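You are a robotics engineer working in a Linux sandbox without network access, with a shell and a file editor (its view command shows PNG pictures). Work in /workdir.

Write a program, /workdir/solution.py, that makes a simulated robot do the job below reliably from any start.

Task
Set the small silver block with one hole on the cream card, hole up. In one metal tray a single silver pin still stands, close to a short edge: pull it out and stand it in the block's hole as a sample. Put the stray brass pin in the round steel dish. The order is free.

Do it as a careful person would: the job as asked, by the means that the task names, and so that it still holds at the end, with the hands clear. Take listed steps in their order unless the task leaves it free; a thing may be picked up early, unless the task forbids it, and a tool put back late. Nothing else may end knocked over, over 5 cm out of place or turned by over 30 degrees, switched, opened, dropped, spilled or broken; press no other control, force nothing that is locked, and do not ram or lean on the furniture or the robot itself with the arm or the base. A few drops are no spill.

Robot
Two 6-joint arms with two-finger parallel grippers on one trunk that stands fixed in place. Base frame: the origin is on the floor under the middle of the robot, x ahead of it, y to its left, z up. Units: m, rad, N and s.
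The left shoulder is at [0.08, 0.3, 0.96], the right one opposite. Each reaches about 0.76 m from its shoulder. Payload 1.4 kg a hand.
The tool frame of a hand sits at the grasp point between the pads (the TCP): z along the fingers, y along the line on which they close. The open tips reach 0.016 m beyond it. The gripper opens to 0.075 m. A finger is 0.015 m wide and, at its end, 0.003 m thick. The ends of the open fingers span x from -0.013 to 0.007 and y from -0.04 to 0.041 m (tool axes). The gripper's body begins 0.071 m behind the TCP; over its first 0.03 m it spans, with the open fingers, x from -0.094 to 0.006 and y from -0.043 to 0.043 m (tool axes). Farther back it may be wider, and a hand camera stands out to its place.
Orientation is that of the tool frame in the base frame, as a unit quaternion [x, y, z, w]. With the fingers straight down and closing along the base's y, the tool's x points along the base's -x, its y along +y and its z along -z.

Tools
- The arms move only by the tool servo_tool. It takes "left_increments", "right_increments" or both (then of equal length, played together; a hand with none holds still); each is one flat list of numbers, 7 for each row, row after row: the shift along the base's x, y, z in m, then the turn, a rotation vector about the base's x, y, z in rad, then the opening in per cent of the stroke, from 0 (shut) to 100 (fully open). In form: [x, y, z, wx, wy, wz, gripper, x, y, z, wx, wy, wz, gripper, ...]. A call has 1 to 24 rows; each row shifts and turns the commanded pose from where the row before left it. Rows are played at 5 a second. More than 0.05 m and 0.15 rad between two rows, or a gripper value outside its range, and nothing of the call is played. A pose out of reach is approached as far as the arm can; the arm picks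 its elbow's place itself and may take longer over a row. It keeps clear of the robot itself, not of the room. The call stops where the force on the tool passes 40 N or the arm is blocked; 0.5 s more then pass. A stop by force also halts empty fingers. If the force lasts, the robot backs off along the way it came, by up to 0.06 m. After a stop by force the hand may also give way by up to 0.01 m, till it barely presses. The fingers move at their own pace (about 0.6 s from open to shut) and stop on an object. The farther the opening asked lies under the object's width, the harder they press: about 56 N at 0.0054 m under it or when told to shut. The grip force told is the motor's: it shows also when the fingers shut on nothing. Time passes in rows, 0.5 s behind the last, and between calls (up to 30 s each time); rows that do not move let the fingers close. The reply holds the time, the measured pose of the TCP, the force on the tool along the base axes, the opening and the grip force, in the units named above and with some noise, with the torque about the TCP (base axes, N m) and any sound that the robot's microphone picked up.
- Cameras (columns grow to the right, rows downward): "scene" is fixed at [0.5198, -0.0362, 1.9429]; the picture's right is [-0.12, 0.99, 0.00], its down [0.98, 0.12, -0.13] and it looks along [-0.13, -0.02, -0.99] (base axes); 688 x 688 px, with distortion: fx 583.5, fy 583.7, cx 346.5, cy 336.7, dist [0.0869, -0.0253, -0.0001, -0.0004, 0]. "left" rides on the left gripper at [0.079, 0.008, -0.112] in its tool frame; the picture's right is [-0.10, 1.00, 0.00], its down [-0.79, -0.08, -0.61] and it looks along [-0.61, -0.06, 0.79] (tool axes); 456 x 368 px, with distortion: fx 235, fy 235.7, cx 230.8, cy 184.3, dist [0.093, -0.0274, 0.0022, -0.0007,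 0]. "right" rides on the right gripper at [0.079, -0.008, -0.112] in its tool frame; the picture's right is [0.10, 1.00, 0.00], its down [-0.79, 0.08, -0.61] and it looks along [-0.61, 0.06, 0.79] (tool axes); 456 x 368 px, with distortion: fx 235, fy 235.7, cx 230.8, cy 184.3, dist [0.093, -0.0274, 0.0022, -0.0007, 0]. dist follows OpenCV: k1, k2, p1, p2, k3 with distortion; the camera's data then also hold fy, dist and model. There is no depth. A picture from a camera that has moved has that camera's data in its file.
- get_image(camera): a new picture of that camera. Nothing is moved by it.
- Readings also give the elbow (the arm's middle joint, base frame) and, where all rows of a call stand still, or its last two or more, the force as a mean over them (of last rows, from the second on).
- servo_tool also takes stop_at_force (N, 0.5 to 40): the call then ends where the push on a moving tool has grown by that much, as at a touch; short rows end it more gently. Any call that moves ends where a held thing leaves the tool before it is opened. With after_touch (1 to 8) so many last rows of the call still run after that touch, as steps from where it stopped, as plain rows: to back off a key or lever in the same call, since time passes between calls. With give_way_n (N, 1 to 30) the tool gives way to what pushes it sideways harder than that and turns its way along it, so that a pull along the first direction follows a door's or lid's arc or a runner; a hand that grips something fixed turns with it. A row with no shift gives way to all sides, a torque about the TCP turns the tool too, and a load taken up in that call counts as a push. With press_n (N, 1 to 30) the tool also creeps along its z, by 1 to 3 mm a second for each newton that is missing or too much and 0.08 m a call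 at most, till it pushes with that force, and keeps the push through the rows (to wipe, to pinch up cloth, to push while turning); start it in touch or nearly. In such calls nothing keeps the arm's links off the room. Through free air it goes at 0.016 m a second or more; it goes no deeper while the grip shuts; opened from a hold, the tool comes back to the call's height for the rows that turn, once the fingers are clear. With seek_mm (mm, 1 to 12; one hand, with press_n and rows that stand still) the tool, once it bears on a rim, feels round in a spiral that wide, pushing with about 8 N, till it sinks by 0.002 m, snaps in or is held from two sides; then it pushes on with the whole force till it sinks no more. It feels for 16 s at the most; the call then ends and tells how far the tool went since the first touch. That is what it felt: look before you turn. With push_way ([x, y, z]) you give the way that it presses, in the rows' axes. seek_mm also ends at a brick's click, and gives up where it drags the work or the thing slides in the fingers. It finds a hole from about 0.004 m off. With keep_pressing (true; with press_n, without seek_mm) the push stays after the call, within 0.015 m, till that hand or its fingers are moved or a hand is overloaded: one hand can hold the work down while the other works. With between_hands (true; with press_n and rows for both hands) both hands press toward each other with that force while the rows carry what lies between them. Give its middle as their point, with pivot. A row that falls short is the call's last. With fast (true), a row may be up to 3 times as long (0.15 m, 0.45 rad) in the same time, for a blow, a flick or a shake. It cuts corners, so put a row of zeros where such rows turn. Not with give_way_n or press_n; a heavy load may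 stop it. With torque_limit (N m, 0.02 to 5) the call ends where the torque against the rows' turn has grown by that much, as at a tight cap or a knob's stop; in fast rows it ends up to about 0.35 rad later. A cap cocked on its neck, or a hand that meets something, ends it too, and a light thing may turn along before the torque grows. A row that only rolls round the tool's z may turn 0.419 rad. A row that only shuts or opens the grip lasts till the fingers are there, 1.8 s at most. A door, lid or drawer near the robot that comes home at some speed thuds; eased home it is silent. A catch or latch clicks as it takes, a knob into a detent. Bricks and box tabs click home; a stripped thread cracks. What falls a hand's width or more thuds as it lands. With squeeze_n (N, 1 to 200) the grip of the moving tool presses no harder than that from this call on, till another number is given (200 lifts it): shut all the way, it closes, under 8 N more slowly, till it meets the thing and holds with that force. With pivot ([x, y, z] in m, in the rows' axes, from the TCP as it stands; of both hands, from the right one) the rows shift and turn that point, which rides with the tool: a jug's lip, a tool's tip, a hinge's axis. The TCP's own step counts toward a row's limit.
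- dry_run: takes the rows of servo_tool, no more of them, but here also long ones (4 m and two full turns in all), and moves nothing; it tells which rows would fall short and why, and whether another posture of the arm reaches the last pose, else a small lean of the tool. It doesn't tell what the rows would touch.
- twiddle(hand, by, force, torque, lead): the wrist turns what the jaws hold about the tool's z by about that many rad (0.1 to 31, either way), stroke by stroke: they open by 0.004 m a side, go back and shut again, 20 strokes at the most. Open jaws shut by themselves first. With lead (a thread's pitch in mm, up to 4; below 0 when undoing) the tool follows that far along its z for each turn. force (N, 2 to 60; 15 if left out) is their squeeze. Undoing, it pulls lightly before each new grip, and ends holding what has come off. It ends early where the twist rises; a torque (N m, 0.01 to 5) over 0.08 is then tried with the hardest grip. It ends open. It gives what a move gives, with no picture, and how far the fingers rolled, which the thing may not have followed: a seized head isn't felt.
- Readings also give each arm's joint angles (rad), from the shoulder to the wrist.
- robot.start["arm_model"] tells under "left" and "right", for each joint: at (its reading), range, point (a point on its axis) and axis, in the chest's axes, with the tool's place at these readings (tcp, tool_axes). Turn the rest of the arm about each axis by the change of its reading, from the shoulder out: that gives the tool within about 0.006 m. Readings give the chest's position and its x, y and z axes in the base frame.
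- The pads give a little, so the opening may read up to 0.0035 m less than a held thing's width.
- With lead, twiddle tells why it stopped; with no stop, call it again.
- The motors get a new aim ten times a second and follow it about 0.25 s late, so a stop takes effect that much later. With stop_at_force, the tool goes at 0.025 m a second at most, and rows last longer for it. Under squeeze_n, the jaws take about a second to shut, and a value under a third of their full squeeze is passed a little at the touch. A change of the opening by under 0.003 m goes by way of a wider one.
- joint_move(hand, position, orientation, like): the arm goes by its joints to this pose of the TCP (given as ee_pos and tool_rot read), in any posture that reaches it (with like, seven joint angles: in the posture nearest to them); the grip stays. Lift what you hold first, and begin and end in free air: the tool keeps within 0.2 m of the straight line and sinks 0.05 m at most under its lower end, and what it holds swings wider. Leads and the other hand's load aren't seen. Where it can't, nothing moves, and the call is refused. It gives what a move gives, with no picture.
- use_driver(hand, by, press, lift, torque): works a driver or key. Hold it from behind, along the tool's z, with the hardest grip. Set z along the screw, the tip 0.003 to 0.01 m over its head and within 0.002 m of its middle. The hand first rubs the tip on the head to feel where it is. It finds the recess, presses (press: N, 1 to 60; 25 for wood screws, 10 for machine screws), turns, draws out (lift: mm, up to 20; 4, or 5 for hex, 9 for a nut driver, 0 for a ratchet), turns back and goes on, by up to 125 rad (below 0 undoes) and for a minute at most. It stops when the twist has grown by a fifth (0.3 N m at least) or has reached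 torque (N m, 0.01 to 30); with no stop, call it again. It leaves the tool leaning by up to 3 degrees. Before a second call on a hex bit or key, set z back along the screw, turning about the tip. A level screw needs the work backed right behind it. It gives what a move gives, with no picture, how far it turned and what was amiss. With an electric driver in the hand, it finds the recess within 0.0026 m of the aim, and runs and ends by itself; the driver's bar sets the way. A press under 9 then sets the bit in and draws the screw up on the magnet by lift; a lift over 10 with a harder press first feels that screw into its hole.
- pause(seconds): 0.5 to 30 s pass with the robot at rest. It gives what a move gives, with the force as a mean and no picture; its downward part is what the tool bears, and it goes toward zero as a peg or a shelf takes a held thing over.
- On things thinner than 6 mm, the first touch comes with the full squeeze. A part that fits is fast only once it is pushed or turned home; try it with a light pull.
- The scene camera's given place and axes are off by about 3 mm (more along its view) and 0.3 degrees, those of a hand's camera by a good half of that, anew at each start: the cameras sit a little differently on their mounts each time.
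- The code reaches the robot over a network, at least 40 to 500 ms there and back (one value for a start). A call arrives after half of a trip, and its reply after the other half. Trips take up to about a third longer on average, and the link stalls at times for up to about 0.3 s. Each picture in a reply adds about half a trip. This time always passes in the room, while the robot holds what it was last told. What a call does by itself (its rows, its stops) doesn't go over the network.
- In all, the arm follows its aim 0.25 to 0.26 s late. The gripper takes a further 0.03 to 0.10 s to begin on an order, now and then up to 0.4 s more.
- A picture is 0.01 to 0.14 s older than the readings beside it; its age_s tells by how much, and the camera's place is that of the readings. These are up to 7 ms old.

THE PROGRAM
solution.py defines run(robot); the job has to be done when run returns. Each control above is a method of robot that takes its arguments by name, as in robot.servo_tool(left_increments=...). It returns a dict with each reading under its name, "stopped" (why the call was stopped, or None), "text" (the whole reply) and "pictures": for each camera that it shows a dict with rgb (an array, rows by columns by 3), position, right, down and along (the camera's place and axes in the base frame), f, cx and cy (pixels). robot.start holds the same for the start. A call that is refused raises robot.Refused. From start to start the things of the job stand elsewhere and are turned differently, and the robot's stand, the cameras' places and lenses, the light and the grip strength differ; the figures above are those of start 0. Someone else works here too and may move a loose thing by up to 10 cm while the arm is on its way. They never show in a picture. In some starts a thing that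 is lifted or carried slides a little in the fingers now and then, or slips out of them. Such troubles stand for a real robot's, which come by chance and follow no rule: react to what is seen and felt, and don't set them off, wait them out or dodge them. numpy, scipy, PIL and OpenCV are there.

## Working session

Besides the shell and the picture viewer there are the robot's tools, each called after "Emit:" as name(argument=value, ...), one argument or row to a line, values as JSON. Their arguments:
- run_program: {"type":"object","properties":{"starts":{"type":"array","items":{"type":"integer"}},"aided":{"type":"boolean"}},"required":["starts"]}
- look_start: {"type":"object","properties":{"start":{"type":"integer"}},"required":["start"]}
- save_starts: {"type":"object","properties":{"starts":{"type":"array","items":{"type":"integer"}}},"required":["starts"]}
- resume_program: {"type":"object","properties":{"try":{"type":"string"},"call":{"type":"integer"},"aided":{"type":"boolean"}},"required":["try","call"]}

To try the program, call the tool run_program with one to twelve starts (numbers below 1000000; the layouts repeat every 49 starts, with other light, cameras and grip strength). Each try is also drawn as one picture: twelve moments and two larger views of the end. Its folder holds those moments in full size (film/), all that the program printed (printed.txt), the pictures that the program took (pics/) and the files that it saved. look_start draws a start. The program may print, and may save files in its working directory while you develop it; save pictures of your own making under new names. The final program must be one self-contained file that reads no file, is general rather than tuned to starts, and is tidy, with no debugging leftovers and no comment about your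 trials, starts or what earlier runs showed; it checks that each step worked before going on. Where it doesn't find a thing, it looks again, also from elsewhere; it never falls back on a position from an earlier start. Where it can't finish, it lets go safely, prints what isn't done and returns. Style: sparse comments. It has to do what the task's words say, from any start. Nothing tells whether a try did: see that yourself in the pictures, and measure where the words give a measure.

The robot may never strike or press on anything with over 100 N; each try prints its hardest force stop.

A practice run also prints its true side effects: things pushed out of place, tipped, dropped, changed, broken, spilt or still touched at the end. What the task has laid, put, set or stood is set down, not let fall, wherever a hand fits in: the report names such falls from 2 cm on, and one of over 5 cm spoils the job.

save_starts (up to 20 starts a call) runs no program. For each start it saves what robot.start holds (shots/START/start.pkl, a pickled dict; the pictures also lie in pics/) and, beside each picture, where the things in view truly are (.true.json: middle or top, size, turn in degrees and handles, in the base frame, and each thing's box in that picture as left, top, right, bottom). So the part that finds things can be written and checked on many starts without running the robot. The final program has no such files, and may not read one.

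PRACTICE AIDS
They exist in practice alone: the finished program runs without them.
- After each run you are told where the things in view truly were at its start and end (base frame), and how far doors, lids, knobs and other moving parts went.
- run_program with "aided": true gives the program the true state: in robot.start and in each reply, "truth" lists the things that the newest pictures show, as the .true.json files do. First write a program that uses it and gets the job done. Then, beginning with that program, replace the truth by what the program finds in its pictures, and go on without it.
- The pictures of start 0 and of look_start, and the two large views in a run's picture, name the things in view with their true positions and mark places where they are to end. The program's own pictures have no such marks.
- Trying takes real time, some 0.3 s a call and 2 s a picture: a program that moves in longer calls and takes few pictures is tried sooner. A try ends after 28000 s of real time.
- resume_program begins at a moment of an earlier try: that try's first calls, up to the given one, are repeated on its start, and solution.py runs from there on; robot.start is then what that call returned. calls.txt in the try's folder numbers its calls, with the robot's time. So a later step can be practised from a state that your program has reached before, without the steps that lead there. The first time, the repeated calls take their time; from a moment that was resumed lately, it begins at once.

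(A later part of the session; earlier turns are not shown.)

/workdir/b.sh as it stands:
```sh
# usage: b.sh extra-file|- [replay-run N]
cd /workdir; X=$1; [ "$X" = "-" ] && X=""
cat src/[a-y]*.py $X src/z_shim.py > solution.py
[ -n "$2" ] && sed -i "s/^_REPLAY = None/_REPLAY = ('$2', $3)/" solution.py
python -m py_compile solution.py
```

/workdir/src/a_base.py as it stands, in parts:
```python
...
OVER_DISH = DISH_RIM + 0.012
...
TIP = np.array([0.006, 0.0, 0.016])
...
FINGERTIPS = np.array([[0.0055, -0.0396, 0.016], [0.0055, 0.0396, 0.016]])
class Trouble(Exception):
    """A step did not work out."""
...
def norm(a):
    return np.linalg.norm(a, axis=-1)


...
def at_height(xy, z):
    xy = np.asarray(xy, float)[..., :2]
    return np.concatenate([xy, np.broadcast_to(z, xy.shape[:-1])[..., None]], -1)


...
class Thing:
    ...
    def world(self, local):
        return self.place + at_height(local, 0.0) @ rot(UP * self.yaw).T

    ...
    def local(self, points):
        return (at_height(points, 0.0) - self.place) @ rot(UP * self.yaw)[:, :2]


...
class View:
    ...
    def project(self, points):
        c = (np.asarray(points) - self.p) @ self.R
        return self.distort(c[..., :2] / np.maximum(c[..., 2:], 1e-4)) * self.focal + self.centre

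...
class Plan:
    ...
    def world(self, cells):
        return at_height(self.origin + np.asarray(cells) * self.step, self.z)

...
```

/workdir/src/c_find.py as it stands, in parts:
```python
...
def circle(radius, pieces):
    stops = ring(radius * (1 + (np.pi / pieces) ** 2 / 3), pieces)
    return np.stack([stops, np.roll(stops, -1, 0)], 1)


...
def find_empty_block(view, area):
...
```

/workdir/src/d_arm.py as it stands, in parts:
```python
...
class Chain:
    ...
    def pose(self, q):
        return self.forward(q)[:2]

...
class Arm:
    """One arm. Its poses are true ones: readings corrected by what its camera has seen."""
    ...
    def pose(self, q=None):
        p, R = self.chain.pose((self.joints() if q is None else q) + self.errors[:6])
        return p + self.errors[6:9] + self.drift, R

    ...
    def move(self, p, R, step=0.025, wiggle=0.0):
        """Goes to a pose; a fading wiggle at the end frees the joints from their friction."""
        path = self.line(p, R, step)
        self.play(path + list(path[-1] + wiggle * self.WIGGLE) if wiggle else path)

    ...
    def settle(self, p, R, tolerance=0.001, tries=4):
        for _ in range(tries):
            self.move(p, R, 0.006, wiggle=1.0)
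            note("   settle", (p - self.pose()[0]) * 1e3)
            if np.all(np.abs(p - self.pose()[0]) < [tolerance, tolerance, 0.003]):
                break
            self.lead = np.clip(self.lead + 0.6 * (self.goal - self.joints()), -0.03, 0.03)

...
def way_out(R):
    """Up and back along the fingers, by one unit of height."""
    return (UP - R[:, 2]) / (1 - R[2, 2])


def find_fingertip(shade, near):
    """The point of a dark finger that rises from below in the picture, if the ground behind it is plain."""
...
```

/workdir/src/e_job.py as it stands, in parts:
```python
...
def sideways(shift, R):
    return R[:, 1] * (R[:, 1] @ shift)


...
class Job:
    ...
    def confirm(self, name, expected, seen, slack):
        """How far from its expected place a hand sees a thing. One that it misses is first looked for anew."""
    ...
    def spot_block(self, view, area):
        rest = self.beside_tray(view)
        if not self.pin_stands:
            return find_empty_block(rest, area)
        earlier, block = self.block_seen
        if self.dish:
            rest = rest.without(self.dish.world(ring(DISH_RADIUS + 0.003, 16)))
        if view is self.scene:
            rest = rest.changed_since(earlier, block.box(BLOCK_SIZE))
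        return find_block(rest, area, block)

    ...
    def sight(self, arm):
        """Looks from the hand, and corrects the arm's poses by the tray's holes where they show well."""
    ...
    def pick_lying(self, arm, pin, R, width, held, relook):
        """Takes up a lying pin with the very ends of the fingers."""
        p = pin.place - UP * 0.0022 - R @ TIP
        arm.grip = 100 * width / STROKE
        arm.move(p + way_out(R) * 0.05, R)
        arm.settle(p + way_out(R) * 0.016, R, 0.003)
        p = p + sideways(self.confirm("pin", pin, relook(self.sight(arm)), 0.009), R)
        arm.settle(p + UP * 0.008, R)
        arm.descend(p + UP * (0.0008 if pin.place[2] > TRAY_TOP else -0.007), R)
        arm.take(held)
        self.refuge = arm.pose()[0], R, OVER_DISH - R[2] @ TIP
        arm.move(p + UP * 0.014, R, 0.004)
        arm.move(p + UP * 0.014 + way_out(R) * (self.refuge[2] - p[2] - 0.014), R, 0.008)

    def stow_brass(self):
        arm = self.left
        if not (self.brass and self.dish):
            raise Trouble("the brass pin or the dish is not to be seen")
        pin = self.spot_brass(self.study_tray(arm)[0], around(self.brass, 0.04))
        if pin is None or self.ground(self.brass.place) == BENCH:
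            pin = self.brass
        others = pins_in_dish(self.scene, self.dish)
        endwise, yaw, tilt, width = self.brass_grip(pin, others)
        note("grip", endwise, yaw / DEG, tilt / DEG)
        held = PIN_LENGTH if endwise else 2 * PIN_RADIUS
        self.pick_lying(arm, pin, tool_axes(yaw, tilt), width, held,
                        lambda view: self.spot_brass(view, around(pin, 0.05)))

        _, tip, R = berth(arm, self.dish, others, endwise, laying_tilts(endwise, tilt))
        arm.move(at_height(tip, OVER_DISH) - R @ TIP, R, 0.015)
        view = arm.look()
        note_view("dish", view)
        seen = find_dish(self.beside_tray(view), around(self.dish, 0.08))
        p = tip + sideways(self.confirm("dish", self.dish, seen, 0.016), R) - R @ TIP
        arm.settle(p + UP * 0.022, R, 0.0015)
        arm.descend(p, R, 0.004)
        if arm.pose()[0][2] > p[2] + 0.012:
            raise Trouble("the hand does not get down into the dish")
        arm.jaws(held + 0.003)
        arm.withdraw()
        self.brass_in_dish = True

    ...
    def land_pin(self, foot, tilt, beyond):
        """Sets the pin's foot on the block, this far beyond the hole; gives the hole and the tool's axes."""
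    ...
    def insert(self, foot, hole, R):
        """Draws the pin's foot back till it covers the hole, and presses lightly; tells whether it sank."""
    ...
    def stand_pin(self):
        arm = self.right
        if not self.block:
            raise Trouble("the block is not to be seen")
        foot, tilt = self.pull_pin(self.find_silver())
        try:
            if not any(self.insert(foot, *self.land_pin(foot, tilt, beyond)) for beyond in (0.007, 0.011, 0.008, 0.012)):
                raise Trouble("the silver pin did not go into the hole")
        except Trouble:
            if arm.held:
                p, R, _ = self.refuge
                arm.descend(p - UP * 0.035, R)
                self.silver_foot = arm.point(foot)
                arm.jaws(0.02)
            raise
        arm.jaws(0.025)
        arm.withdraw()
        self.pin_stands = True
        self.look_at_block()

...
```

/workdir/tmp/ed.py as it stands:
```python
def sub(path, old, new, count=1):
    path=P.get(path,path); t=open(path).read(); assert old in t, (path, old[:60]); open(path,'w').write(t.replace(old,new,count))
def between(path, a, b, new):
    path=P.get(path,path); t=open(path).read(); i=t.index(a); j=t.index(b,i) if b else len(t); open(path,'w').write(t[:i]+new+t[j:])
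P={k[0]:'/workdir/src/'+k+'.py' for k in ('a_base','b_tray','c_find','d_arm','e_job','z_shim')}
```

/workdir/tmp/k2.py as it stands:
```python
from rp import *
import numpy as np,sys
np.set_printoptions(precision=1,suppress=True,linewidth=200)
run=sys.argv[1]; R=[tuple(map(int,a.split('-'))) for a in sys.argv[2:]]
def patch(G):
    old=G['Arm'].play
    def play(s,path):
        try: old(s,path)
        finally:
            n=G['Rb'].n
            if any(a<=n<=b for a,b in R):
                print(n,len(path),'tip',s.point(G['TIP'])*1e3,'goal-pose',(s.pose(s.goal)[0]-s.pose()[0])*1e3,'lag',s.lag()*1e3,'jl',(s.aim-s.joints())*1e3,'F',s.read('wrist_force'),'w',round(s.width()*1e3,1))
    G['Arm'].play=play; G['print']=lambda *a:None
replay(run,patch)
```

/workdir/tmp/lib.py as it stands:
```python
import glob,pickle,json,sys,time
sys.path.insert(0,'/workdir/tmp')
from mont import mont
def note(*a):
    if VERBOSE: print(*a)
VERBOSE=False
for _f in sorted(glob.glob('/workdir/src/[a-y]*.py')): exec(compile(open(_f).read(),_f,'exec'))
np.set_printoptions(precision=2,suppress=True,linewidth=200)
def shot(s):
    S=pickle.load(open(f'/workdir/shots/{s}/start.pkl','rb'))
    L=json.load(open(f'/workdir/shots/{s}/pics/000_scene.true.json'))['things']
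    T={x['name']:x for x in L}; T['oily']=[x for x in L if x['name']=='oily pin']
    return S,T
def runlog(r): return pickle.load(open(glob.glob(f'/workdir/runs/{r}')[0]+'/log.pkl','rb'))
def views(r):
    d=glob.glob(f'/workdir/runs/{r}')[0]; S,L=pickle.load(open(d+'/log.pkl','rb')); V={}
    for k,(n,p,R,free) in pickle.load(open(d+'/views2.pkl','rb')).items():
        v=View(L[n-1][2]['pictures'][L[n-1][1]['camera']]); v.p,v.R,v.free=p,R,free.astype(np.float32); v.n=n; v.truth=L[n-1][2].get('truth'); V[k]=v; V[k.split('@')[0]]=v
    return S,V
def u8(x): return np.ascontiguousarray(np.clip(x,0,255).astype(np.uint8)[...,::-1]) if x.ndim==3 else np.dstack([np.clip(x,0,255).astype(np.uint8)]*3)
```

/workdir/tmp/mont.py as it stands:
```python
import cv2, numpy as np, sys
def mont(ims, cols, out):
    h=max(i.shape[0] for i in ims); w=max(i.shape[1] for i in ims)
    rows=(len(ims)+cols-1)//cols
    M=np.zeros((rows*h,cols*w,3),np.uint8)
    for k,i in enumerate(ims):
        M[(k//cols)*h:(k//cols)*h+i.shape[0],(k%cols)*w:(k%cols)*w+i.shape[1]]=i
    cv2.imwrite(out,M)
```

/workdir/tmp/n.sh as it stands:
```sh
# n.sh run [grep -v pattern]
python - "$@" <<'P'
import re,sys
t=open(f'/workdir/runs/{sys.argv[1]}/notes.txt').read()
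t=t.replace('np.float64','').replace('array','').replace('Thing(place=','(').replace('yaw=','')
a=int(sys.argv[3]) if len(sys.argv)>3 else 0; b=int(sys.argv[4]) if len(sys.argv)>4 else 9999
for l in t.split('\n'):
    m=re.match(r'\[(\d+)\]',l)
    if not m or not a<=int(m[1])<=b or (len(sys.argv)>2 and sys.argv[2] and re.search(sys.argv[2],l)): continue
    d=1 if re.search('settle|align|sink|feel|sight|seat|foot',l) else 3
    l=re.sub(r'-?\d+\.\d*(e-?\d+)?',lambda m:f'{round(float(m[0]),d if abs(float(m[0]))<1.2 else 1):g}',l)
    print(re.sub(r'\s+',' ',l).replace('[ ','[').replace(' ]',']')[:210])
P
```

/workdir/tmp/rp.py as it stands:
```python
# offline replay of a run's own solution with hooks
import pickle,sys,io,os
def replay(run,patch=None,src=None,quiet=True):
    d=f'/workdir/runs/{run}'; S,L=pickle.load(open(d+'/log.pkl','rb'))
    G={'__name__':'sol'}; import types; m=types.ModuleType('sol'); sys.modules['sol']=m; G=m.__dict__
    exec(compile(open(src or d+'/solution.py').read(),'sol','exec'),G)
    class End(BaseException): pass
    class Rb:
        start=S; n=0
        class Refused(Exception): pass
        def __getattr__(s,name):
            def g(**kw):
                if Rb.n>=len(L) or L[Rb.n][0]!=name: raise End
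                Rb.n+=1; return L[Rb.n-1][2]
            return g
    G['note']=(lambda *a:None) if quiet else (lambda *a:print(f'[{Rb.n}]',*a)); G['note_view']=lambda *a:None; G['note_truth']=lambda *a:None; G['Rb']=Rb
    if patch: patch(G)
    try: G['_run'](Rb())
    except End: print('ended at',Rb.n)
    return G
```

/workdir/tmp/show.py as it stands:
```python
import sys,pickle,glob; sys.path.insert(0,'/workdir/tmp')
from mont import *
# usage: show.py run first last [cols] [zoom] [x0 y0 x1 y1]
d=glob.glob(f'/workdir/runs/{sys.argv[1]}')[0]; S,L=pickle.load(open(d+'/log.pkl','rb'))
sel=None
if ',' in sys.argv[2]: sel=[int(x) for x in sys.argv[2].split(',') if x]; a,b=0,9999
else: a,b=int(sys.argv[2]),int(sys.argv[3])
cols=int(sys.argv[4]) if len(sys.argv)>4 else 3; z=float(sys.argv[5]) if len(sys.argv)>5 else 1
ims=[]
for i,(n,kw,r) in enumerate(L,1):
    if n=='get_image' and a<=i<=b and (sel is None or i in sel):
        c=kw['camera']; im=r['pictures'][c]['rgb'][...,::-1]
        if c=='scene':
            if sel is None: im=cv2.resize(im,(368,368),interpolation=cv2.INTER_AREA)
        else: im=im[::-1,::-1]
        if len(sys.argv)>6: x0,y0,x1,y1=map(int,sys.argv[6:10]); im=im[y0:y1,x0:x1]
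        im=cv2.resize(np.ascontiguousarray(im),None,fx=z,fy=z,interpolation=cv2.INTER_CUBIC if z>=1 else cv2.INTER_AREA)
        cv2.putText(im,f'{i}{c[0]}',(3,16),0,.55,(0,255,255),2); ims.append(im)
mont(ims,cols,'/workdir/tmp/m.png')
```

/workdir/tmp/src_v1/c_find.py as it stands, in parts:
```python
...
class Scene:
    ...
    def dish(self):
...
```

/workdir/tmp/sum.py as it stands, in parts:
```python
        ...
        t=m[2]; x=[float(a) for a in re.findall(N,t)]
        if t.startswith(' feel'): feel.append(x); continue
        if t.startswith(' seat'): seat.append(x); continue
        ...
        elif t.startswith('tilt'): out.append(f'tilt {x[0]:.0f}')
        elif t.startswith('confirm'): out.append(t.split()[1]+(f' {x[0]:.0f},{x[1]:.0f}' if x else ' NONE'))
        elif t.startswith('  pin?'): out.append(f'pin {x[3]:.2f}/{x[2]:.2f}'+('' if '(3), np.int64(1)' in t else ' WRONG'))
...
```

```bash
cd /workdir && python tmp/show.py 019_start122 8,11,14,19,29,40 0 3 1 0 0 600 500; sh tmp/n.sh 019_start122 'lying|sink' 50 60 | cut -c1-200; cd tmp; python k2.py 019_start122 36-50
```

```text
[54] survey (([0.658, -0.054, 0.919]), (-0.004)) (([0.526, -0.218, 0.924]), (1.082)) (([0.674, -0.308, 0.9]), (0.513)) (([0.596, 0.198, 0.935]), (0)) (([0.595, 0.199, 0.903]), (-1.3))
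[57] sight 257 True [7 -1.1 -1.3]
[59] sight 293 True [-0.1 2.2 -0.1]
[59] seat [1.1 -1.2 -0]
[59] pin? (np.int64(3), np.int64(1)) [0.059 0.071 0.077 0.124] [0.191 0.196 0.02 0.151]
[59] tilt 38
36 2 tip [642.  -25.3 920.4] goal-pose [-2.5  0.9 -2.2] lag [-2.   0.7 -4.5] jl [-0.   5.6 -5.2 18.9 -3.7  3.4] F [-4.4  2.7 -0.2] w 38.8
37 4 tip [639.7 -23.9 931.9] goal-pose [-0.2 -1.   2. ] lag [ 0.3 -1.2 -0.3] jl [  0.2  11.6 -24.4  18.6  -3.1   5. ] F [-5.1  4.6 -1.4] w 38.8
38 4 tip [634.1 -23.4 931.8] goal-pose [-2.5 -1.7 15.1] lag [-2.  -1.9 12.8] jl [  4.6 -21.3  -0.9   5.7   2.7   4.9] F [ 5.3 -3.9 -0.3] w 38.8
39 17 tip [598.5 186.6 948. ] goal-pose [-0.9  1.2 -1. ] lag [-0.1  1.2 -3. ] jl [ -2.3  20.4 -29.1  23.8  -0.    3.6] F [-0.9  0.2 -0.6] w 38.8
41 11 tip [593.3 197.4 928. ] goal-pose [0.2 0.8 8. ] lag [1.  0.8 6. ] jl [ -2.1  -2.3 -17.4  11.   -1.5  -3.7] F [ 0.9 -0.3  0. ] w 38.8
42 9 tip [593.1 198.1 931.8] goal-pose [0.4 0.1 4.1] lag [1.2 0.6 6.9] jl [ -1.   -2.6 -19.8  11.7   2.   -1.3] F [-1.8  0.7 -2.2] w 38.8
43 9 tip [593.  197.8 936.3] goal-pose [ 0.6  0.4 -0.3] lag [1.6 1.  4.9] jl [ -2.2  -2.3 -12.5   4.2   1.2  -1.1] F [-0.5 -0.3 -2. ] w 38.8
44 3 tip [592.9 198.1 933.4] goal-pose [ 0.9  0.4 -1.4] lag [2.  0.9 3.8] jl [-2.8 -2.1 -8.3 -1.  -0.8 -1.4] F [ 4.8 -1.1  1.4] w 38.8
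45 3 tip [593.4 198.3 930.5] goal-pose [ 0.8  0.2 -2.5] lag [1.9 0.8 2.8] jl [-2.5 -3.9 -0.8 -7.1 -1.1 -3.1] F [ 4.1 -0.6  1.6] w 38.8
46 3 tip [594.4 198.2 926.2] goal-pose [-0.2  0.3 -2.2] lag [1.1 0.8 3.1] jl [-1.5 -7.3  3.9 -7.3  1.2 -2.5] F [ 5.8 -2.3  2.9] w 38.8
47 3 tip [593.6 198.7 918.7] goal-pose [ 0.2 -0.2  1.3] lag [1.5 0.3 6.6] jl [ -1.   -6.2 -11.3   4.4   0.3  -2.3] F [12.8 -3.7  2.4] w 38.8
48 3 tip [593.8 198.  915. ] goal-pose [-0.1  0.3  1. ] lag [1.3 0.7 6.3] jl [-1.8 -8.2 -6.7  1.9  0.3 -1. ] F [ 6.6 -2.4  1.2] w 38.8
49 1 tip [593.7 199.  913.4] goal-pose [-0.1 -0.5  1.5] lag [ 1.3 -0.1  6.8] jl [ -0.6 -10.8  -3.9  -1.1  -0.6  -2.1] F [10.9 -3.6  1.6] w 38.8
50 2 tip [593.6 198.6 912.9] goal-pose [-0.  -0.1  2. ] lag [1.4 0.3 7.3] jl [ -1.7  -8.4 -10.6   4.8  -1.8  -2.6] F [ 6.3 -2.4  1.6] w 42.8
```

View /workdir/tmp/m.png

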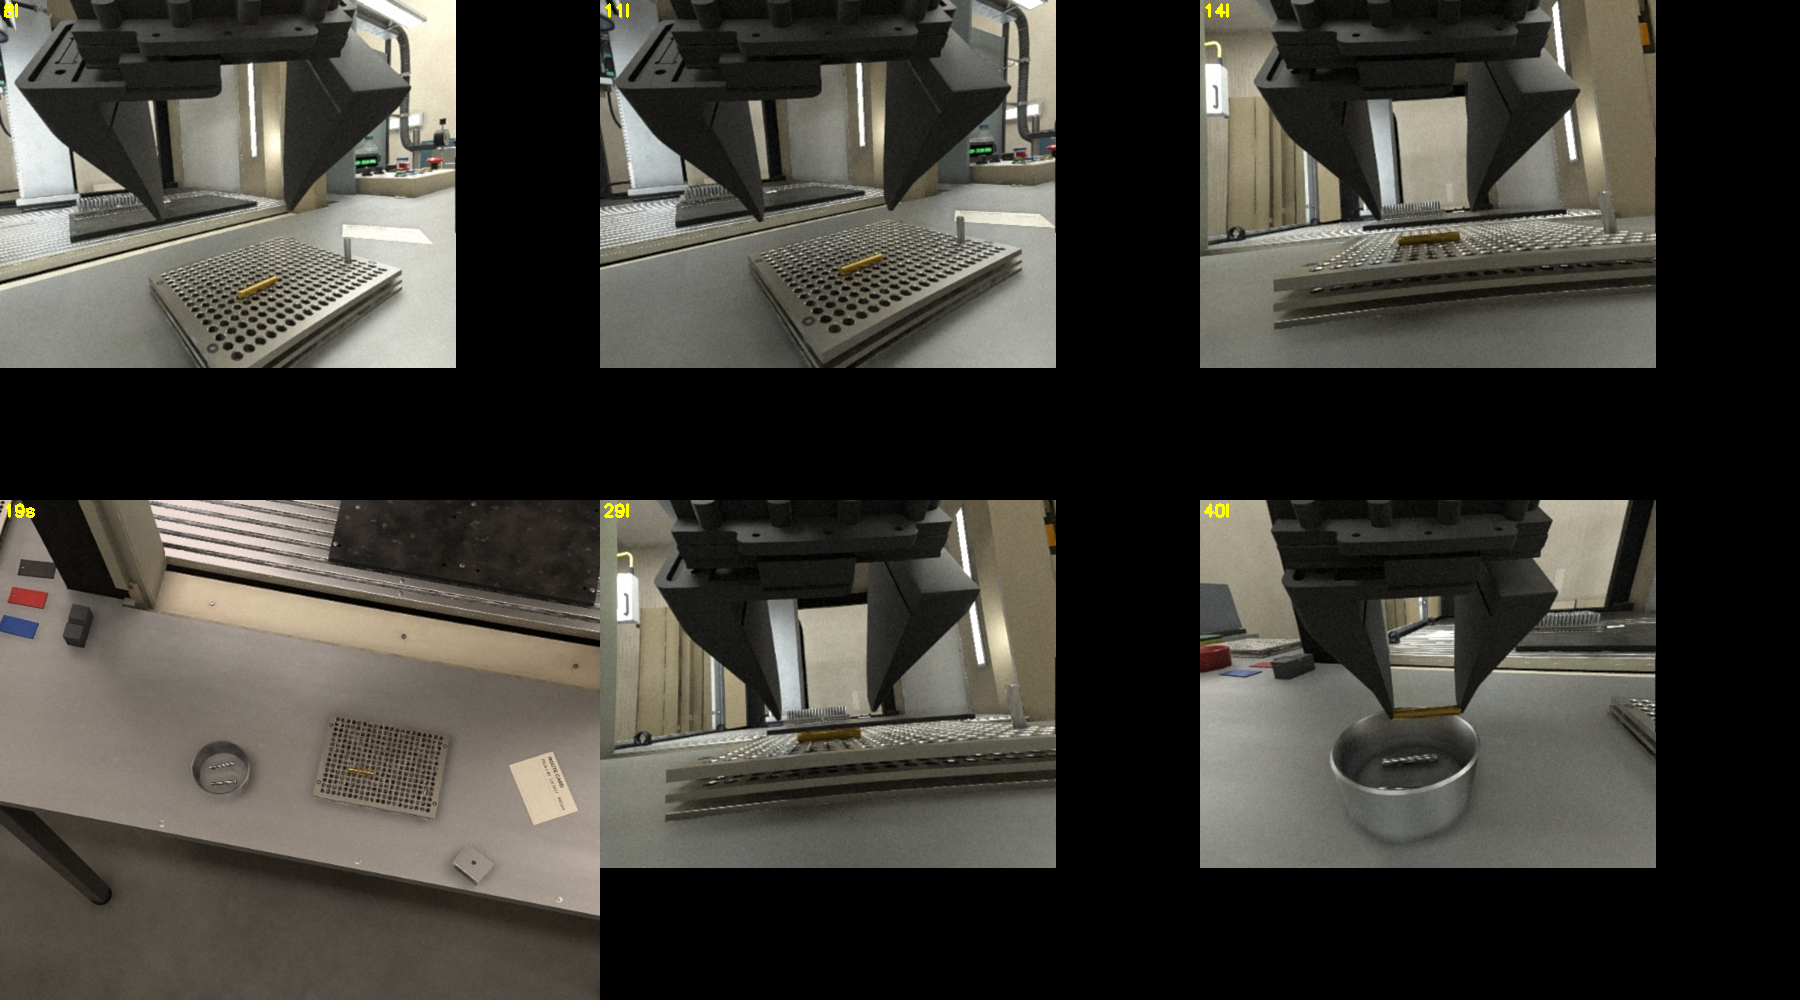

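```bash
cd /workdir && grep -n "seated" src/*.py | head -3; cat > tmp/e34.py <<'E'
from ed import *
sub('e','''        arm.settle(p + way_out(R) * 0.016, R, 0.003)
        p = p + sideways(self.confirm("pin", pin, relook(self.sight(arm)), 0.009), R)
''','''        p = p + sideways(self.confirm("pin", pin, relook(self.sight(arm)), 0.009), R)
        arm.settle(p + way_out(R) * 0.018, R, 0.003)
        self.sight(arm)
''')
sub('e','''        arm.move(at_height(tip, OVER_DISH) - R @ TIP, R, 0.015)
''','''        back = self.dish.local(pin.place)
        arm.move(at_height(self.dish.world(0.085 * back / norm(back)), OVER_DISH) - R @ TIP, R, 0.015)
        arm.settle(*arm.pose(arm.goal), 0.005, tries=2)
        arm.move(at_height(tip, OVER_DISH) - R @ TIP, R, 0.015)
''')
sub('e','''            if not any(self.insert(foot, *self.land_pin(foot, tilt, beyond)) for beyond in (0.007, 0.011, 0.008, 0.012)):
                raise Trouble("the silver pin did not go into the hole")
''','''            for beyond, aside in np.array([[7, 0], [10, 1], [10, -1], [12, 0], [9, 2], [9, -2]]) / 1000:
                if self.insert(foot + [0, aside, 0], *self.land_pin(foot + [0, aside, 0], tilt, beyond)):
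                    break
            else:
                raise Trouble("the silver pin did not go into the hole")
''')
sub('e','''        if not self.pin_stands:
            return find_empty_block(rest, area)
''','''        if not self.pin_stands and self.silver_foot is None:
            return find_empty_block(rest, area)
''')
E
cd tmp && python e34.py && cd .. && sh b.sh - && sed -i "s/    if t.startswith(' feel')/    if 'moving' in t: continue\n        if t.startswith(' feel')/; s/elif t.startswith('confirm'):/elif t.startswith('mount'): out.append(('m' if 'True' in t else 'NOMOUNT ')+','.join(f'{a:.0f}' for a in x))\n        elif t.startswith('confirm tray') and x: pass\n        elif t.startswith('confirm'):/" tmp/sum.py && python tmp/sum.py 019 | head -1
```

```text
src/d_arm.py:74:        self.sightings, self.seated = [], False
src/d_arm.py:159:        self.seated = all(tip is not None for tip in tips)
src/d_arm.py:160:        if self.seated:
start107 pin 0,1; dish 0,2; pin 0.21/0.07; tilt 42; feel n=15 from 9.2,-0.2 to -3.8,-0.4,-1.3 show 0.0 seat -2 -6 -10 -15 -20; block 2,-2
```

Emit:
run_program(
  starts=[114,122,123,124,125,126,127,128,129,130,131,132],
)

```text
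start 114: the program ran to its end; ended at 695 s after 481 calls; force stops 0; side effects: none; picture: runs/020_start114/film.png
truly, at the start (base frame, m): sample stand middle [0.6, -0.364, 0.912], turned -106.0 degrees; route card middle [0.573, -0.133, 0.9], turned -177.0 degrees; sample stand hole top [0.6, -0.364, 0.904], turned -106.0 degrees; brass pin middle [0.634, 0.05, 0.922], turned 0.0 degrees; steel dish middle [0.613, 0.329, 0.918], turned 112.0 degrees; oily pin middle [0.6, 0.324, 0.907], turned -155.0 degrees; oily pin middle [0.627, 0.335, 0.907], turned -161.0 degrees; outfeed pin tray middle [0.654, 0.02, 0.909], turned -90.0 degrees
truly, at the end (base frame, m): sample stand middle [0.574, -0.137, 0.912], turned -73.0 degrees; route card middle [0.573, -0.133, 0.9], turned -177.0 degrees; sample stand hole top [0.574, -0.137, 0.904], turned -73.0 degrees; brass pin middle [0.611, 0.342, 0.907], turned -162.0 degrees; steel dish middle [0.613, 0.342, 0.918], turned 111.0 degrees
Trouble: the silver pin did not go into the hole.

start 122: the program ran to its end; ended at 482 s after 260 calls; force stops 0; side effects: none; picture: runs/020_start122/film.png
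truly, at the start (base frame, m): sample stand middle [0.518, -0.223, 0.912], turned -119.0 degrees; route card middle [0.667, -0.313, 0.9], turned -150.0 degrees; marked pin middle [0.615, -0.132, 0.923], turned -131.0 degrees; sample stand hole top [0.518, -0.223, 0.904], turned -119.0 degrees; brass pin middle [0.63, -0.028, 0.922], turned 0.0 degrees; steel dish middle [0.589, 0.185, 0.918], turned -70.0 degrees; oily pin middle [0.575, 0.18, 0.907], turned 17.0 degrees; oily pin middle [0.602, 0.19, 0.907], turned 23.0 degrees; outfeed pin tray middle [0.65, -0.058, 0.909], turned -90.0 degrees; vee block middle [0.79, 0.472, 0.914], turned -90.0 degrees
truly, at the end (base frame, m): sample stand middle [0.666, -0.311, 0.912], turned 180.0 degrees; route card middle [0.667, -0.313, 0.9], turned -150.0 degrees; marked pin middle [0.665, -0.311, 0.924], turned 156.0 degrees; sample stand hole top [0.666, -0.311, 0.904], turned 180.0 degrees; brass pin middle [0.586, 0.205, 0.907], turned -159.0 degrees; steel dish middle [0.586, 0.205, 0.918], turned -69.0 degrees
truly, parts that move: start button slides from 0 (shut) to 4 (open) mm: -0 at the start, -0 to -0 on the way, -0 at the end
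Trouble: the left hand has missed its grip.
Trouble: the left hand has missed its grip.
Trouble: the dish is not where it was.
Trouble: the right hand has lost its hold.

start 123: the program ran to its end; ended at 255 s after 141 calls; force stops 0; side effects: none; picture: runs/020_start123/film.png
truly, at the start (base frame, m): sample stand middle [0.569, -0.244, 0.912], turned -76.0 degrees; route card middle [0.692, -0.199, 0.9], turned 75.0 degrees; marked pin middle [0.515, -0.096, 0.923], turned -131.0 degrees; sample stand hole top [0.569, -0.244, 0.904], turned -76.0 degrees; brass pin middle [0.53, 0.008, 0.922], turned 0.0 degrees; steel dish middle [0.575, 0.226, 0.918], turned 165.0 degrees; oily pin middle [0.579, 0.241, 0.907], turned -108.0 degrees; oily pin middle [0.571, 0.212, 0.907], turned -102.0 degrees; outfeed pin tray middle [0.55, -0.022, 0.909], turned -90.0 degrees; vee block middle [0.69, 0.508, 0.914], turned -90.0 degrees
truly, at the end (base frame, m): sample stand middle [0.694, -0.203, 0.912], turned -81.0 degrees; route card middle [0.692, -0.199, 0.9], turned 75.0 degrees; marked pin middle [0.694, -0.203, 0.924], turned -153.0 degrees; sample stand hole top [0.694, -0.203, 0.904], turned -81.0 degrees; brass pin middle [0.572, 0.227, 0.907], turned -99.0 degrees; steel dish middle [0.575, 0.226, 0.918], turned 165.0 degrees

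start 124: the program ran to its end; ended at 275 s after 133 calls; force stops 0; side effects: none; picture: runs/020_start124/film.png
truly, at the start (base frame, m): sample stand middle [0.397, -0.176, 0.912], turned 176.0 degrees; route card middle [0.533, -0.286, 0.9], turned -107.0 degrees; marked pin middle [0.465, -0.08, 0.923], turned -131.0 degrees; sample stand hole top [0.397, -0.176, 0.904], turned 176.0 degrees; brass pin middle [0.48, 0.024, 0.922], turned 0.0 degrees; steel dish middle [0.528, 0.273, 0.918], turned 25.0 degrees; oily pin middle [0.522, 0.286, 0.907], turned 118.0 degrees; oily pin middle [0.534, 0.259, 0.907], turned 112.0 degrees; outfeed pin tray middle [0.5, -0.006, 0.909], turned -90.0 degrees; vee block middle [0.64, 0.524, 0.914], turned -90.0 degrees
truly, at the end (base frame, m): sample stand middle [0.533, -0.283, 0.912], turned -107.0 degrees; route card middle [0.533, -0.286, 0.9], turned -107.0 degrees; marked pin middle [0.533, -0.283, 0.924], turned -59.0 degrees; sample stand hole top [0.533, -0.283, 0.904], turned -107.0 degrees; brass pin middle [0.528, 0.274, 0.907], turned -65.0 degrees; steel dish middle [0.528, 0.273, 0.918], turned 25.0 degrees; oily pin middle [0.522, 0.286, 0.907], turned 118.0 degrees; oily pin middle [0.534, 0.259, 0.907], turned 112.0 degrees

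start 125: the program ran to its end; ended at 239 s after 144 calls; force stops 0; side effects: none; picture: runs/020_start125/film.png
truly, at the start (base frame, m): sample stand middle [0.527, -0.171, 0.912], turned 149.0 degrees; route card middle [0.671, -0.202, 0.9], turned 55.0 degrees; marked pin middle [0.515, -0.037, 0.923], turned -131.0 degrees; sample stand hole top [0.527, -0.171, 0.904], turned 149.0 degrees; brass pin middle [0.53, 0.067, 0.922], turned 0.0 degrees; steel dish middle [0.619, 0.33, 0.918], turned 16.0 degrees; oily pin middle [0.615, 0.344, 0.907], turned 109.0 degrees; oily pin middle [0.623, 0.316, 0.907], turned 103.0 degrees; outfeed pin tray middle [0.55, 0.037, 0.909], turned -90.0 degrees
truly, at the end (base frame, m): sample stand middle [0.672, -0.204, 0.912], turned -171.0 degrees; route card middle [0.671, -0.202, 0.9], turned 55.0 degrees; marked pin middle [0.671, -0.204, 0.924], turned -105.0 degrees; sample stand hole top [0.672, -0.204, 0.904], turned -171.0 degrees; brass pin middle [0.628, 0.331, 0.907], turned 94.0 degrees; steel dish middle [0.62, 0.33, 0.918], turned 16.0 degrees

start 126: the program ran to its end; ended at 270 s after 148 calls; force stops 0; side effects: none; picture: runs/020_start126/film.png
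truly, at the start (base frame, m): sample stand middle [0.41, -0.13, 0.912], turned 75.0 degrees; route card middle [0.534, -0.099, 0.9], turned 89.0 degrees; marked pin middle [0.454, -0.004, 0.923], turned -131.0 degrees; sample stand hole top [0.41, -0.13, 0.904], turned 75.0 degrees; brass pin middle [0.469, 0.1, 0.922], turned 0.0 degrees; steel dish middle [0.556, 0.31, 0.918], turned -165.0 degrees; oily pin middle [0.552, 0.325, 0.907], turned -78.0 degrees; oily pin middle [0.56, 0.296, 0.907], turned -72.0 degrees; outfeed pin tray middle [0.489, 0.07, 0.909], turned -90.0 degrees; vee block middle [0.629, 0.6, 0.914], turned -90.0 degrees
truly, at the end (base frame, m): sample stand middle [0.532, -0.101, 0.912], turned 89.0 degrees; route card middle [0.534, -0.099, 0.9], turned 89.0 degrees; marked pin middle [0.532, -0.101, 0.924], turned -127.0 degrees; sample stand hole top [0.532, -0.101, 0.904], turned 89.0 degrees; brass pin middle [0.557, 0.311, 0.907], turned 99.0 degrees; steel dish middle [0.556, 0.31, 0.918], turned -165.0 degrees; oily pin middle [0.549, 0.337, 0.907], turned 105.0 degrees; vee block middle [0.629, 0.6, 0.914], turned -90.0 degrees; oily pin middle [0.562, 0.29, 0.907], turned 108.0 degrees
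Trouble: the block is not where it was.

start 127: the program ran to its end; ended at 277 s after 131 calls; force stops 0; side effects: none; picture: runs/020_start127/film.png
truly, at the start (base frame, m): sample stand middle [0.632, -0.322, 0.912], turned 24.0 degrees; route card middle [0.679, -0.215, 0.9], turned 92.0 degrees; marked pin middle [0.515, -0.125, 0.923], turned -131.0 degrees; sample stand hole top [0.632, -0.322, 0.904], turned 24.0 degrees; brass pin middle [0.53, -0.021, 0.922], turned 0.0 degrees; steel dish middle [0.605, 0.237, 0.918], turned -28.0 degrees; oily pin middle [0.598, 0.224, 0.907], turned 59.0 degrees; oily pin middle [0.611, 0.249, 0.907], turned 65.0 degrees; outfeed pin tray middle [0.55, -0.051, 0.909], turned -90.0 degrees; vee block middle [0.69, 0.479, 0.914], turned -90.0 degrees
truly, at the end (base frame, m): sample stand middle [0.679, -0.219, 0.912], turned 8.0 degrees; route card middle [0.679, -0.215, 0.9], turned 92.0 degrees; marked pin middle [0.679, -0.219, 0.924], turned -171.0 degrees; sample stand hole top [0.679, -0.219, 0.904], turned 8.0 degrees; brass pin middle [0.616, 0.234, 0.907], turned 75.0 degrees; steel dish middle [0.605, 0.237, 0.918], turned -28.0 degrees

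start 128: the program ran to its end; ended at 312 s after 146 calls; force stops 0; side effects: none; picture: runs/020_start128/film.png
truly, at the start (base frame, m): sample stand middle [0.581, -0.446, 0.912], turned 53.0 degrees; route card middle [0.632, -0.335, 0.9], turned 23.0 degrees; marked pin middle [0.515, -0.16, 0.923], turned -131.0 degrees; sample stand hole top [0.581, -0.446, 0.904], turned 53.0 degrees; brass pin middle [0.53, -0.056, 0.922], turned 0.0 degrees; steel dish middle [0.424, 0.147, 0.918], turned 4.0 degrees; oily pin middle [0.423, 0.161, 0.907], turned 97.0 degrees; oily pin middle [0.425, 0.132, 0.907], turned 91.0 degrees
truly, at the end (base frame, m): sample stand middle [0.634, -0.341, 0.912], turned 86.0 degrees; route card middle [0.632, -0.335, 0.9], turned 23.0 degrees; marked pin middle [0.633, -0.341, 0.924], turned -130.0 degrees; sample stand hole top [0.634, -0.341, 0.904], turned 86.0 degrees; brass pin middle [0.426, 0.144, 0.907], turned 95.0 degrees; steel dish middle [0.426, 0.146, 0.918], turned 6.0 degrees
truly, parts that move: start button slides from 0 (shut) to 4 (open) mm: -0 at the start, -0 to -0 on the way, -0 at the end; laser switch turns from 0 (shut) to 90 (open) degrees: 90 at the start, 90 to 90 on the way, 90 at the end; lamp switch turns from 0 (shut) to 90 (open) degrees: 90 at the start, 90 to 90 on the way, 90 at the end

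start 129: the program ran to its end; ended at 243 s after 135 calls; force stops 0; side effects: none; picture: runs/020_start129/film.png
truly, at the start (base frame, m): sample stand middle [0.531, -0.385, 0.912], turned -95.0 degrees; route card middle [0.627, -0.186, 0.9], turned 69.0 degrees; marked pin middle [0.515, -0.065, 0.923], turned -131.0 degrees; sample stand hole top [0.531, -0.385, 0.904], turned -95.0 degrees; brass pin middle [0.53, 0.039, 0.922], turned 0.0 degrees; steel dish middle [0.574, 0.214, 0.918], turned 30.0 degrees; oily pin middle [0.567, 0.226, 0.907], turned 123.0 degrees; oily pin middle [0.582, 0.201, 0.907], turned 117.0 degrees; outfeed pin tray middle [0.55, 0.009, 0.909], turned -90.0 degrees
truly, at the end (base frame, m): sample stand middle [0.627, -0.187, 0.912], turned -81.0 degrees; route card middle [0.627, -0.186, 0.9], turned 69.0 degrees; marked pin middle [0.627, -0.187, 0.924], turned -155.0 degrees; sample stand hole top [0.627, -0.187, 0.904], turned -81.0 degrees; brass pin middle [0.577, 0.215, 0.907], turned -59.0 degrees; steel dish middle [0.574, 0.214, 0.918], turned 30.0 degrees
truly, parts that move: start button slides from 0 (shut) to 4 (open) mm: -0 at the start, -0 to -0 on the way, -0 at the end; focus button slides from 0 (shut) to 4 (open) mm: -0 at the start, -0 to -0 on the way, -0 at the end; laser switch turns from 0 (shut) to 90 (open) degrees: 90 at the start, 90 to 90 on the way, 90 at the end; lamp switch turns from 0 (shut) to 90 (open) degrees: 90 at the start, 90 to 90 on the way, 90 at the end

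start 130: the program ran to its end; ended at 226 s after 136 calls; force stops 0; side effects: none; picture: runs/020_start130/film.png
truly, at the start (base frame, m): sample stand middle [0.557, -0.32, 0.912], turned -97.0 degrees; route card middle [0.65, -0.166, 0.9], turned -108.0 degrees; sample stand hole top [0.557, -0.32, 0.904], turned -97.0 degrees; brass pin middle [0.48, 0.057, 0.922], turned 0.0 degrees; steel dish middle [0.604, 0.252, 0.918], turned 91.0 degrees; oily pin middle [0.59, 0.252, 0.907], turned -176.0 degrees; oily pin middle [0.619, 0.252, 0.907], turned 178.0 degrees; outfeed pin tray middle [0.5, 0.027, 0.909], turned -90.0 degrees; vee block middle [0.64, 0.557, 0.914], turned -90.0 degrees; start button middle [0.645, -0.662, 0.962], slid to -0.0 (shut 0.0, open 0.004)
truly, at the end (base frame, m): sample stand middle [0.648, -0.168, 0.912], turned -79.0 degrees; route card middle [0.65, -0.166, 0.9], turned -108.0 degrees; sample stand hole top [0.648, -0.168, 0.904], turned -79.0 degrees; brass pin middle [0.606, 0.253, 0.907], turned 2.0 degrees; steel dish middle [0.604, 0.252, 0.918], turned 91.0 degrees
truly, parts that move: start button slides from 0 (shut) to 4 (open) mm: -0 at the start, -0 to -0 on the way, -0 at the end; laser switch turns from 0 (shut) to 90 (open) degrees: 90 at the start, 90 to 90 on the way, 90 at the end; focus button slides from 0 (shut) to 4 (open) mm: -0 at the start, -0 to -0 on the way, -0 at the end

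start 131: the program ran to its end; ended at 260 s after 141 calls; force stops 0; side effects: none; picture: runs/020_start131/film.png
truly, at the start (base frame, m): sample stand middle [0.515, -0.44, 0.912], turned -22.0 degrees; route card middle [0.508, -0.286, 0.9], turned -36.0 degrees; marked pin middle [0.465, -0.141, 0.923], turned -131.0 degrees; sample stand hole top [0.515, -0.44, 0.904], turned -22.0 degrees; brass pin middle [0.48, -0.037, 0.922], turned 0.0 degrees; steel dish middle [0.428, 0.24, 0.918], turned -90.0 degrees; oily pin middle [0.413, 0.24, 0.907], turned -3.0 degrees; oily pin middle [0.442, 0.24, 0.907], turned 3.0 degrees; outfeed pin tray middle [0.5, -0.067, 0.909], turned -90.0 degrees
truly, at the end (base frame, m): sample stand middle [0.507, -0.287, 0.912], turned -37.0 degrees; route card middle [0.508, -0.286, 0.9], turned -36.0 degrees; marked pin middle [0.506, -0.287, 0.924], turned 179.0 degrees; sample stand hole top [0.507, -0.287, 0.904], turned -37.0 degrees; brass pin middle [0.432, 0.242, 0.907], turned 1.0 degrees; steel dish middle [0.43, 0.242, 0.918], turned -88.0 degrees; oily pin middle [0.415, 0.242, 0.907], turned 0.0 degrees; oily pin middle [0.445, 0.243, 0.907], turned -174.0 degrees
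truly, parts that move: start button slides from 0 (shut) to 4 (open) mm: -0 at the start, -0 to -0 on the way, -0 at the end; focus button slides from 0 (shut) to 4 (open) mm: -0 at the start, -0 to -0 on the way, -0 at the end; laser switch turns from 0 (shut) to 90 (open) degrees: 90 at the start, 90 to 90 on the way, 90 at the end; lamp switch turns from 0 (shut) to 90 (open) degrees: 90 at the start, 90 to 90 on the way, 90 at the end

start 132: the program ran to its end; ended at 274 s after 170 calls; force stops 0; side effects: none; picture: runs/020_start132/film.png
truly, at the start (base frame, m): sample stand middle [0.602, -0.487, 0.912], turned -124.0 degrees; route card middle [0.58, -0.328, 0.9], turned -124.0 degrees; marked pin middle [0.515, -0.2, 0.923], turned -131.0 degrees; sample stand hole top [0.602, -0.487, 0.904], turned -124.0 degrees; brass pin middle [0.53, -0.096, 0.922], turned 0.0 degrees; steel dish middle [0.676, 0.101, 0.918], turned 63.0 degrees; vee block middle [0.69, 0.404, 0.914], turned -90.0 degrees; oily pin middle [0.663, 0.107, 0.907], turned 156.0 degrees; aluminium tag middle [0.675, 0.504, 0.901], turned -93.0 degrees; oily pin middle [0.689, 0.094, 0.907], turned 150.0 degrees
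truly, at the end (base frame, m): sample stand middle [0.58, -0.332, 0.912], turned -124.0 degrees; route card middle [0.58, -0.328, 0.9], turned -123.0 degrees; marked pin middle [0.58, -0.332, 0.924], turned -163.0 degrees; sample stand hole top [0.58, -0.332, 0.904], turned -124.0 degrees; brass pin middle [0.674, 0.103, 0.907], turned -28.0 degrees; steel dish middle [0.675, 0.104, 0.918], turned 61.0 degrees
truly, parts that move: start button slides from 0 (shut) to 4 (open) mm: -0 at the start, -0 to -0 on the way, -0 at the end; laser switch turns from 0 (shut) to 90 (open) degrees: 90 at the start, 90 to 90 on the way, 90 at the end; lamp switch turns from 0 (shut) to 90 (open) degrees: 90 at the start, 90 to 90 on the way, 90 at the end; focus button slides from 0 (shut) to 4 (open) mm: -0 at the start, -0 to -0 on the way, -0 at the end
Trouble: the tray is not where it was.
Trouble: the tray is not where it was.
```

```bash
cd /workdir && python tmp/sum.py 020 | cut -c1-1500
```

```text
start114 NOMOUNT 0,0,0; NOMOUNT 0,0,0; NOMOUNT 0,0,0; pin -0,1; dish -4,11; NOMOUNT 0,0,0; NOMOUNT 0,0,0; NOMOUNT 0,0,0; pin 0.12/0.06; tilt 48; feel n=11 from 3.5,-0.2 to -3.9,0.0,0.0 show 0.0 seat -0 -0 -0 -0; feel n=3 from 17.9,-0.1 to 15.9,0.0,-2.9 show 3.2 seat -6 -6 -6 -6 -6 -6; feel n=14 from 7.0,-0.6 to -3.4,0.2,-0.1 show 0.0 seat -0 -0 -0 -1; feel n=19 from 8.1,-0.5 to -2.5,-0.3,-0.6 show 0.0 seat -0 -0 -1 -1; feel n=17 from 6.7,-0.9 to -1.6,2.4,-0.3 show 0.0 seat 0 -0 -0 -0; feel n=6 from 8.3,0.7 to 6.9,-0.5,-1.7 show 5.0 seat -2 -2 -2 -2; [339] TROUBLE the silver pin did not go into the hole; NOMOUNT 0,0,0; NOMOUNT 0,0,0; m3,-0,-1; NOMOUNT 0,0,0; NOMOUNT 0,0,0; m-0,2,0; tilt 38; feel n=3 from 6.6,-0.5 to 6.0,-0.3,-1.6 show 4.8 seat -1 -1 -2 -1; feel n=13 from 9.3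,-0.1 to 2.1,0.2,-1.5 show 4.0 seat -5 -18; empty 0.0; block -0,4
start122 NOMOUNT 0,0,0; NOMOUNT 0,0,0; NOMOUNT 0,0,0; pin 1,-1; [25] TROUBLE the left hand has missed its grip; m-2,0,3; pin 0,0; [57] TROUBLE the left hand has missed its grip; pin 1,-0; dish -1,25; [88] TROUBLE the dish is not where it was; pin 0,1; dish 2,2; NOMOUNT 0,0,0; m1,-1,-0; pin 0.16/0.06; tilt 38; feel n=10 from 8.7,-0.1 to -1.7,0.0,-2.6 show 0.0 seat -7 -10 -13 -15 -17; block -0,-1; [230] STOPPED time: 418.4; [230] TROUBLE the right hand has lost its hold; block -1,1; empty 0.0
start123 m-2,1,-1; pin -1,1; dish 2,-0; NOMOUNT 0,0,0; m-1,1,-2; pin 0.19/0.08; tilt 38; feel n=14 from 6.0,-0.7 to -1.5,0.1,-2.2 show 0.0 seat -7 -10 -13 -16 -20; block -1,2; empty 0.0
start124 NOMOUNT 0,0,0; NOMOUNT 0,0,0; NOMOUNT 0,0,0; pin 0,2; dish -3,-2; NOMOUNT 0,0,0; NOMOUNT 0,0,0; m2,1,-1; pin 0.21/0.06; tilt 28; feel n=11 from 10.8,-0.2 to -1.6,0.5,-2.0 show 0.0 seat -3 -9 -15 -19; block 0,3
start125 NOMOUNT 0,0,0; NOMOUNT 0,0,0; NOMOUNT 0,0,0; pin -0,1; dish 1,-1; m-1,-3,-0; pin 0.22/0.08; tilt 32; feel n=11 from 9.3,-0.1 to -2.0,0.1,-2.7 show 0.0 seat -6 -9 -13 -17; block -2,3; empty 0.0
start126 NOMOUNT 0,0,0; NOMOUNT 0,0,0; NOMOUNT 0,0,0; pin 0,-0; dish 3,4; NOMOUNT 0,0,0; NOMOUNT 0,0,0; NOMOUNT 0,0,0; pin 0.21/0.07; tilt 28; feel n=13 from 8.0,0.3 to -2.5,-0.0,-0.8 show 0.0 seat -4 -11 -16 -20; block -5,-3; [123] TROUBLE the block is not where it was; block 0,-3
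start127 NOMOUNT 0,0,0; m-3,2,-1; pin -0,1; dish -2,3; NOMOUNT 0,0,0; m-1,-0,3; pin 0.20/0.06; tilt 42; feel n=11 from 11.0,0.2 to -1.3,0.4,-3.2 show 0.0 seat -5 -8 -11 -14 -15 -18; empty 0.0; empty 0.0; block 0,1; empty 0.4
start128 NOMOUNT 0,0,0; NOMOUNT 0,0,0; NOMOUNT 0,0,0; pin 2,0; dish 1,6; NOMOUNT 0,0,0; m0,-1,1; pin 0.15/0.08; tilt 38; feel n=19 from 8.2,0.0 to -2.3,-0.3,-1.4 show 0.0 seat -3 -11 -18; block 3,0
start129 NOMOUNT 0,0,0; m-1,1,0; pin 1,1; dish 1,2; NOMOUNT 0,0,0; m1,-0,-3; pin 0.20/0.08; tilt 30; feel n=11 from 6.4,-0.7 to -1.8,0.2,-0.9 show 0.0 seat -4 -11 -18; block -6,-2
start130 m2,1,-0; pin 0,0; dish -4,3; m2,1,0; pin 0.22/0.08; tilt 28; feel n=13 from 7.0,0.2 to -2.4,-0.1,-0.4 show 0.0 seat -2 -7 -17 -20; empty 0.0; block 0,-1; empty 0.0
start131 NOMOUNT 0,0,0; m4,-0,-3; pin 1,1; dish -2,2; NOMOUNT 0,0,0; m1,1,-1; pin 0.18/0.07; tilt 28; feel n=10 from 9.2,0.4 to -1.2,0.1,-2.0 show 0.0 seat -2 -7 -13 -20; block -1,0
start132 NOMOUNT 0,0,0; NOMOUNT 0,0,0; NOMOUNT 0,0,0; [21] TROUBLE the tray is not where it was; NOMOUNT 0,0,0; NOMOUNT 0,0,0; NOMOUNT 0,0,0; [37] TROUBLE the tray is not where it was; NOMOUNT 0,0,0; NOMOUNT 0,0,0; NOMOUNT 0,0,0; pin 2,-1; dish -2,6; NOMOUNT 0,0,0; m-2,2,4; pin 0.18/0.09; tilt 40; feel n=12 from 9.9,-1.0 to -0.1,-0.4,-3.9 show 0.0 seat -11 -17; block 2,2
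```

```bash
cd /workdir/tmp && cat > k9.py <<'E'
from lib import *
import os
ims=[];st=[]
for r in sorted(os.listdir('../runs')):
  if r[:3] not in sys.argv[1:]: continue
  S,V=views(r); cnt=Counter()
  for k,v in V.items():
    if not (k.startswith('seat') and '@' in k): continue
    h=k[4:].split('@')[0]; cnt[h]+=1
    if cnt[h]>3: continue
    class Rb: start=S
    a=Arm(Rb,h); v.p,v.R=a.mount_told,a.mount_R; shade=v.shade
    for near in v.project(FINGERTIPS):
        zoom, size = 4, np.array([30, 32]); corner = np.round(near).astype(int) - [15, 14]
        patch = np.exp(shade[corner[1]:corner[1] + size[1], corner[0]:corner[0] + size[0]])
        patch = cv2.resize(patch, None, fx=zoom, fy=zoom, interpolation=cv2.INTER_CUBIC)
        dark, light = np.percentile(patch[-6 * zoom:], 15), np.percentile(patch[:12 * zoom], 30)
        im=u8(patch-12); t=find_fingertip(shade,near); st.append(t is not None)
        if t is not None: cv2.circle(im,tuple(np.round((t-corner+.5)*4).astype(int)),2,(0,0,255),-1)
        else: im[patch<(dark+light)/2,1]+=50
        cv2.putText(im,r[9:]+h[0]+str(cnt[h]),(0,12),0,.45,(255,0,0)); ims.append(cv2.resize(im,None,fx=.6,fy=.6,interpolation=cv2.INTER_AREA))
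print(np.mean(st))
ims+=[ims[0]*0]*(-len(ims)%18)
cv2.imwrite('m.png',np.vstack([np.hstack(ims[i:i+18]) for i in range(0,len(ims),18)]))
E
python k9.py 020
```

```text
0.5648148148148148
```

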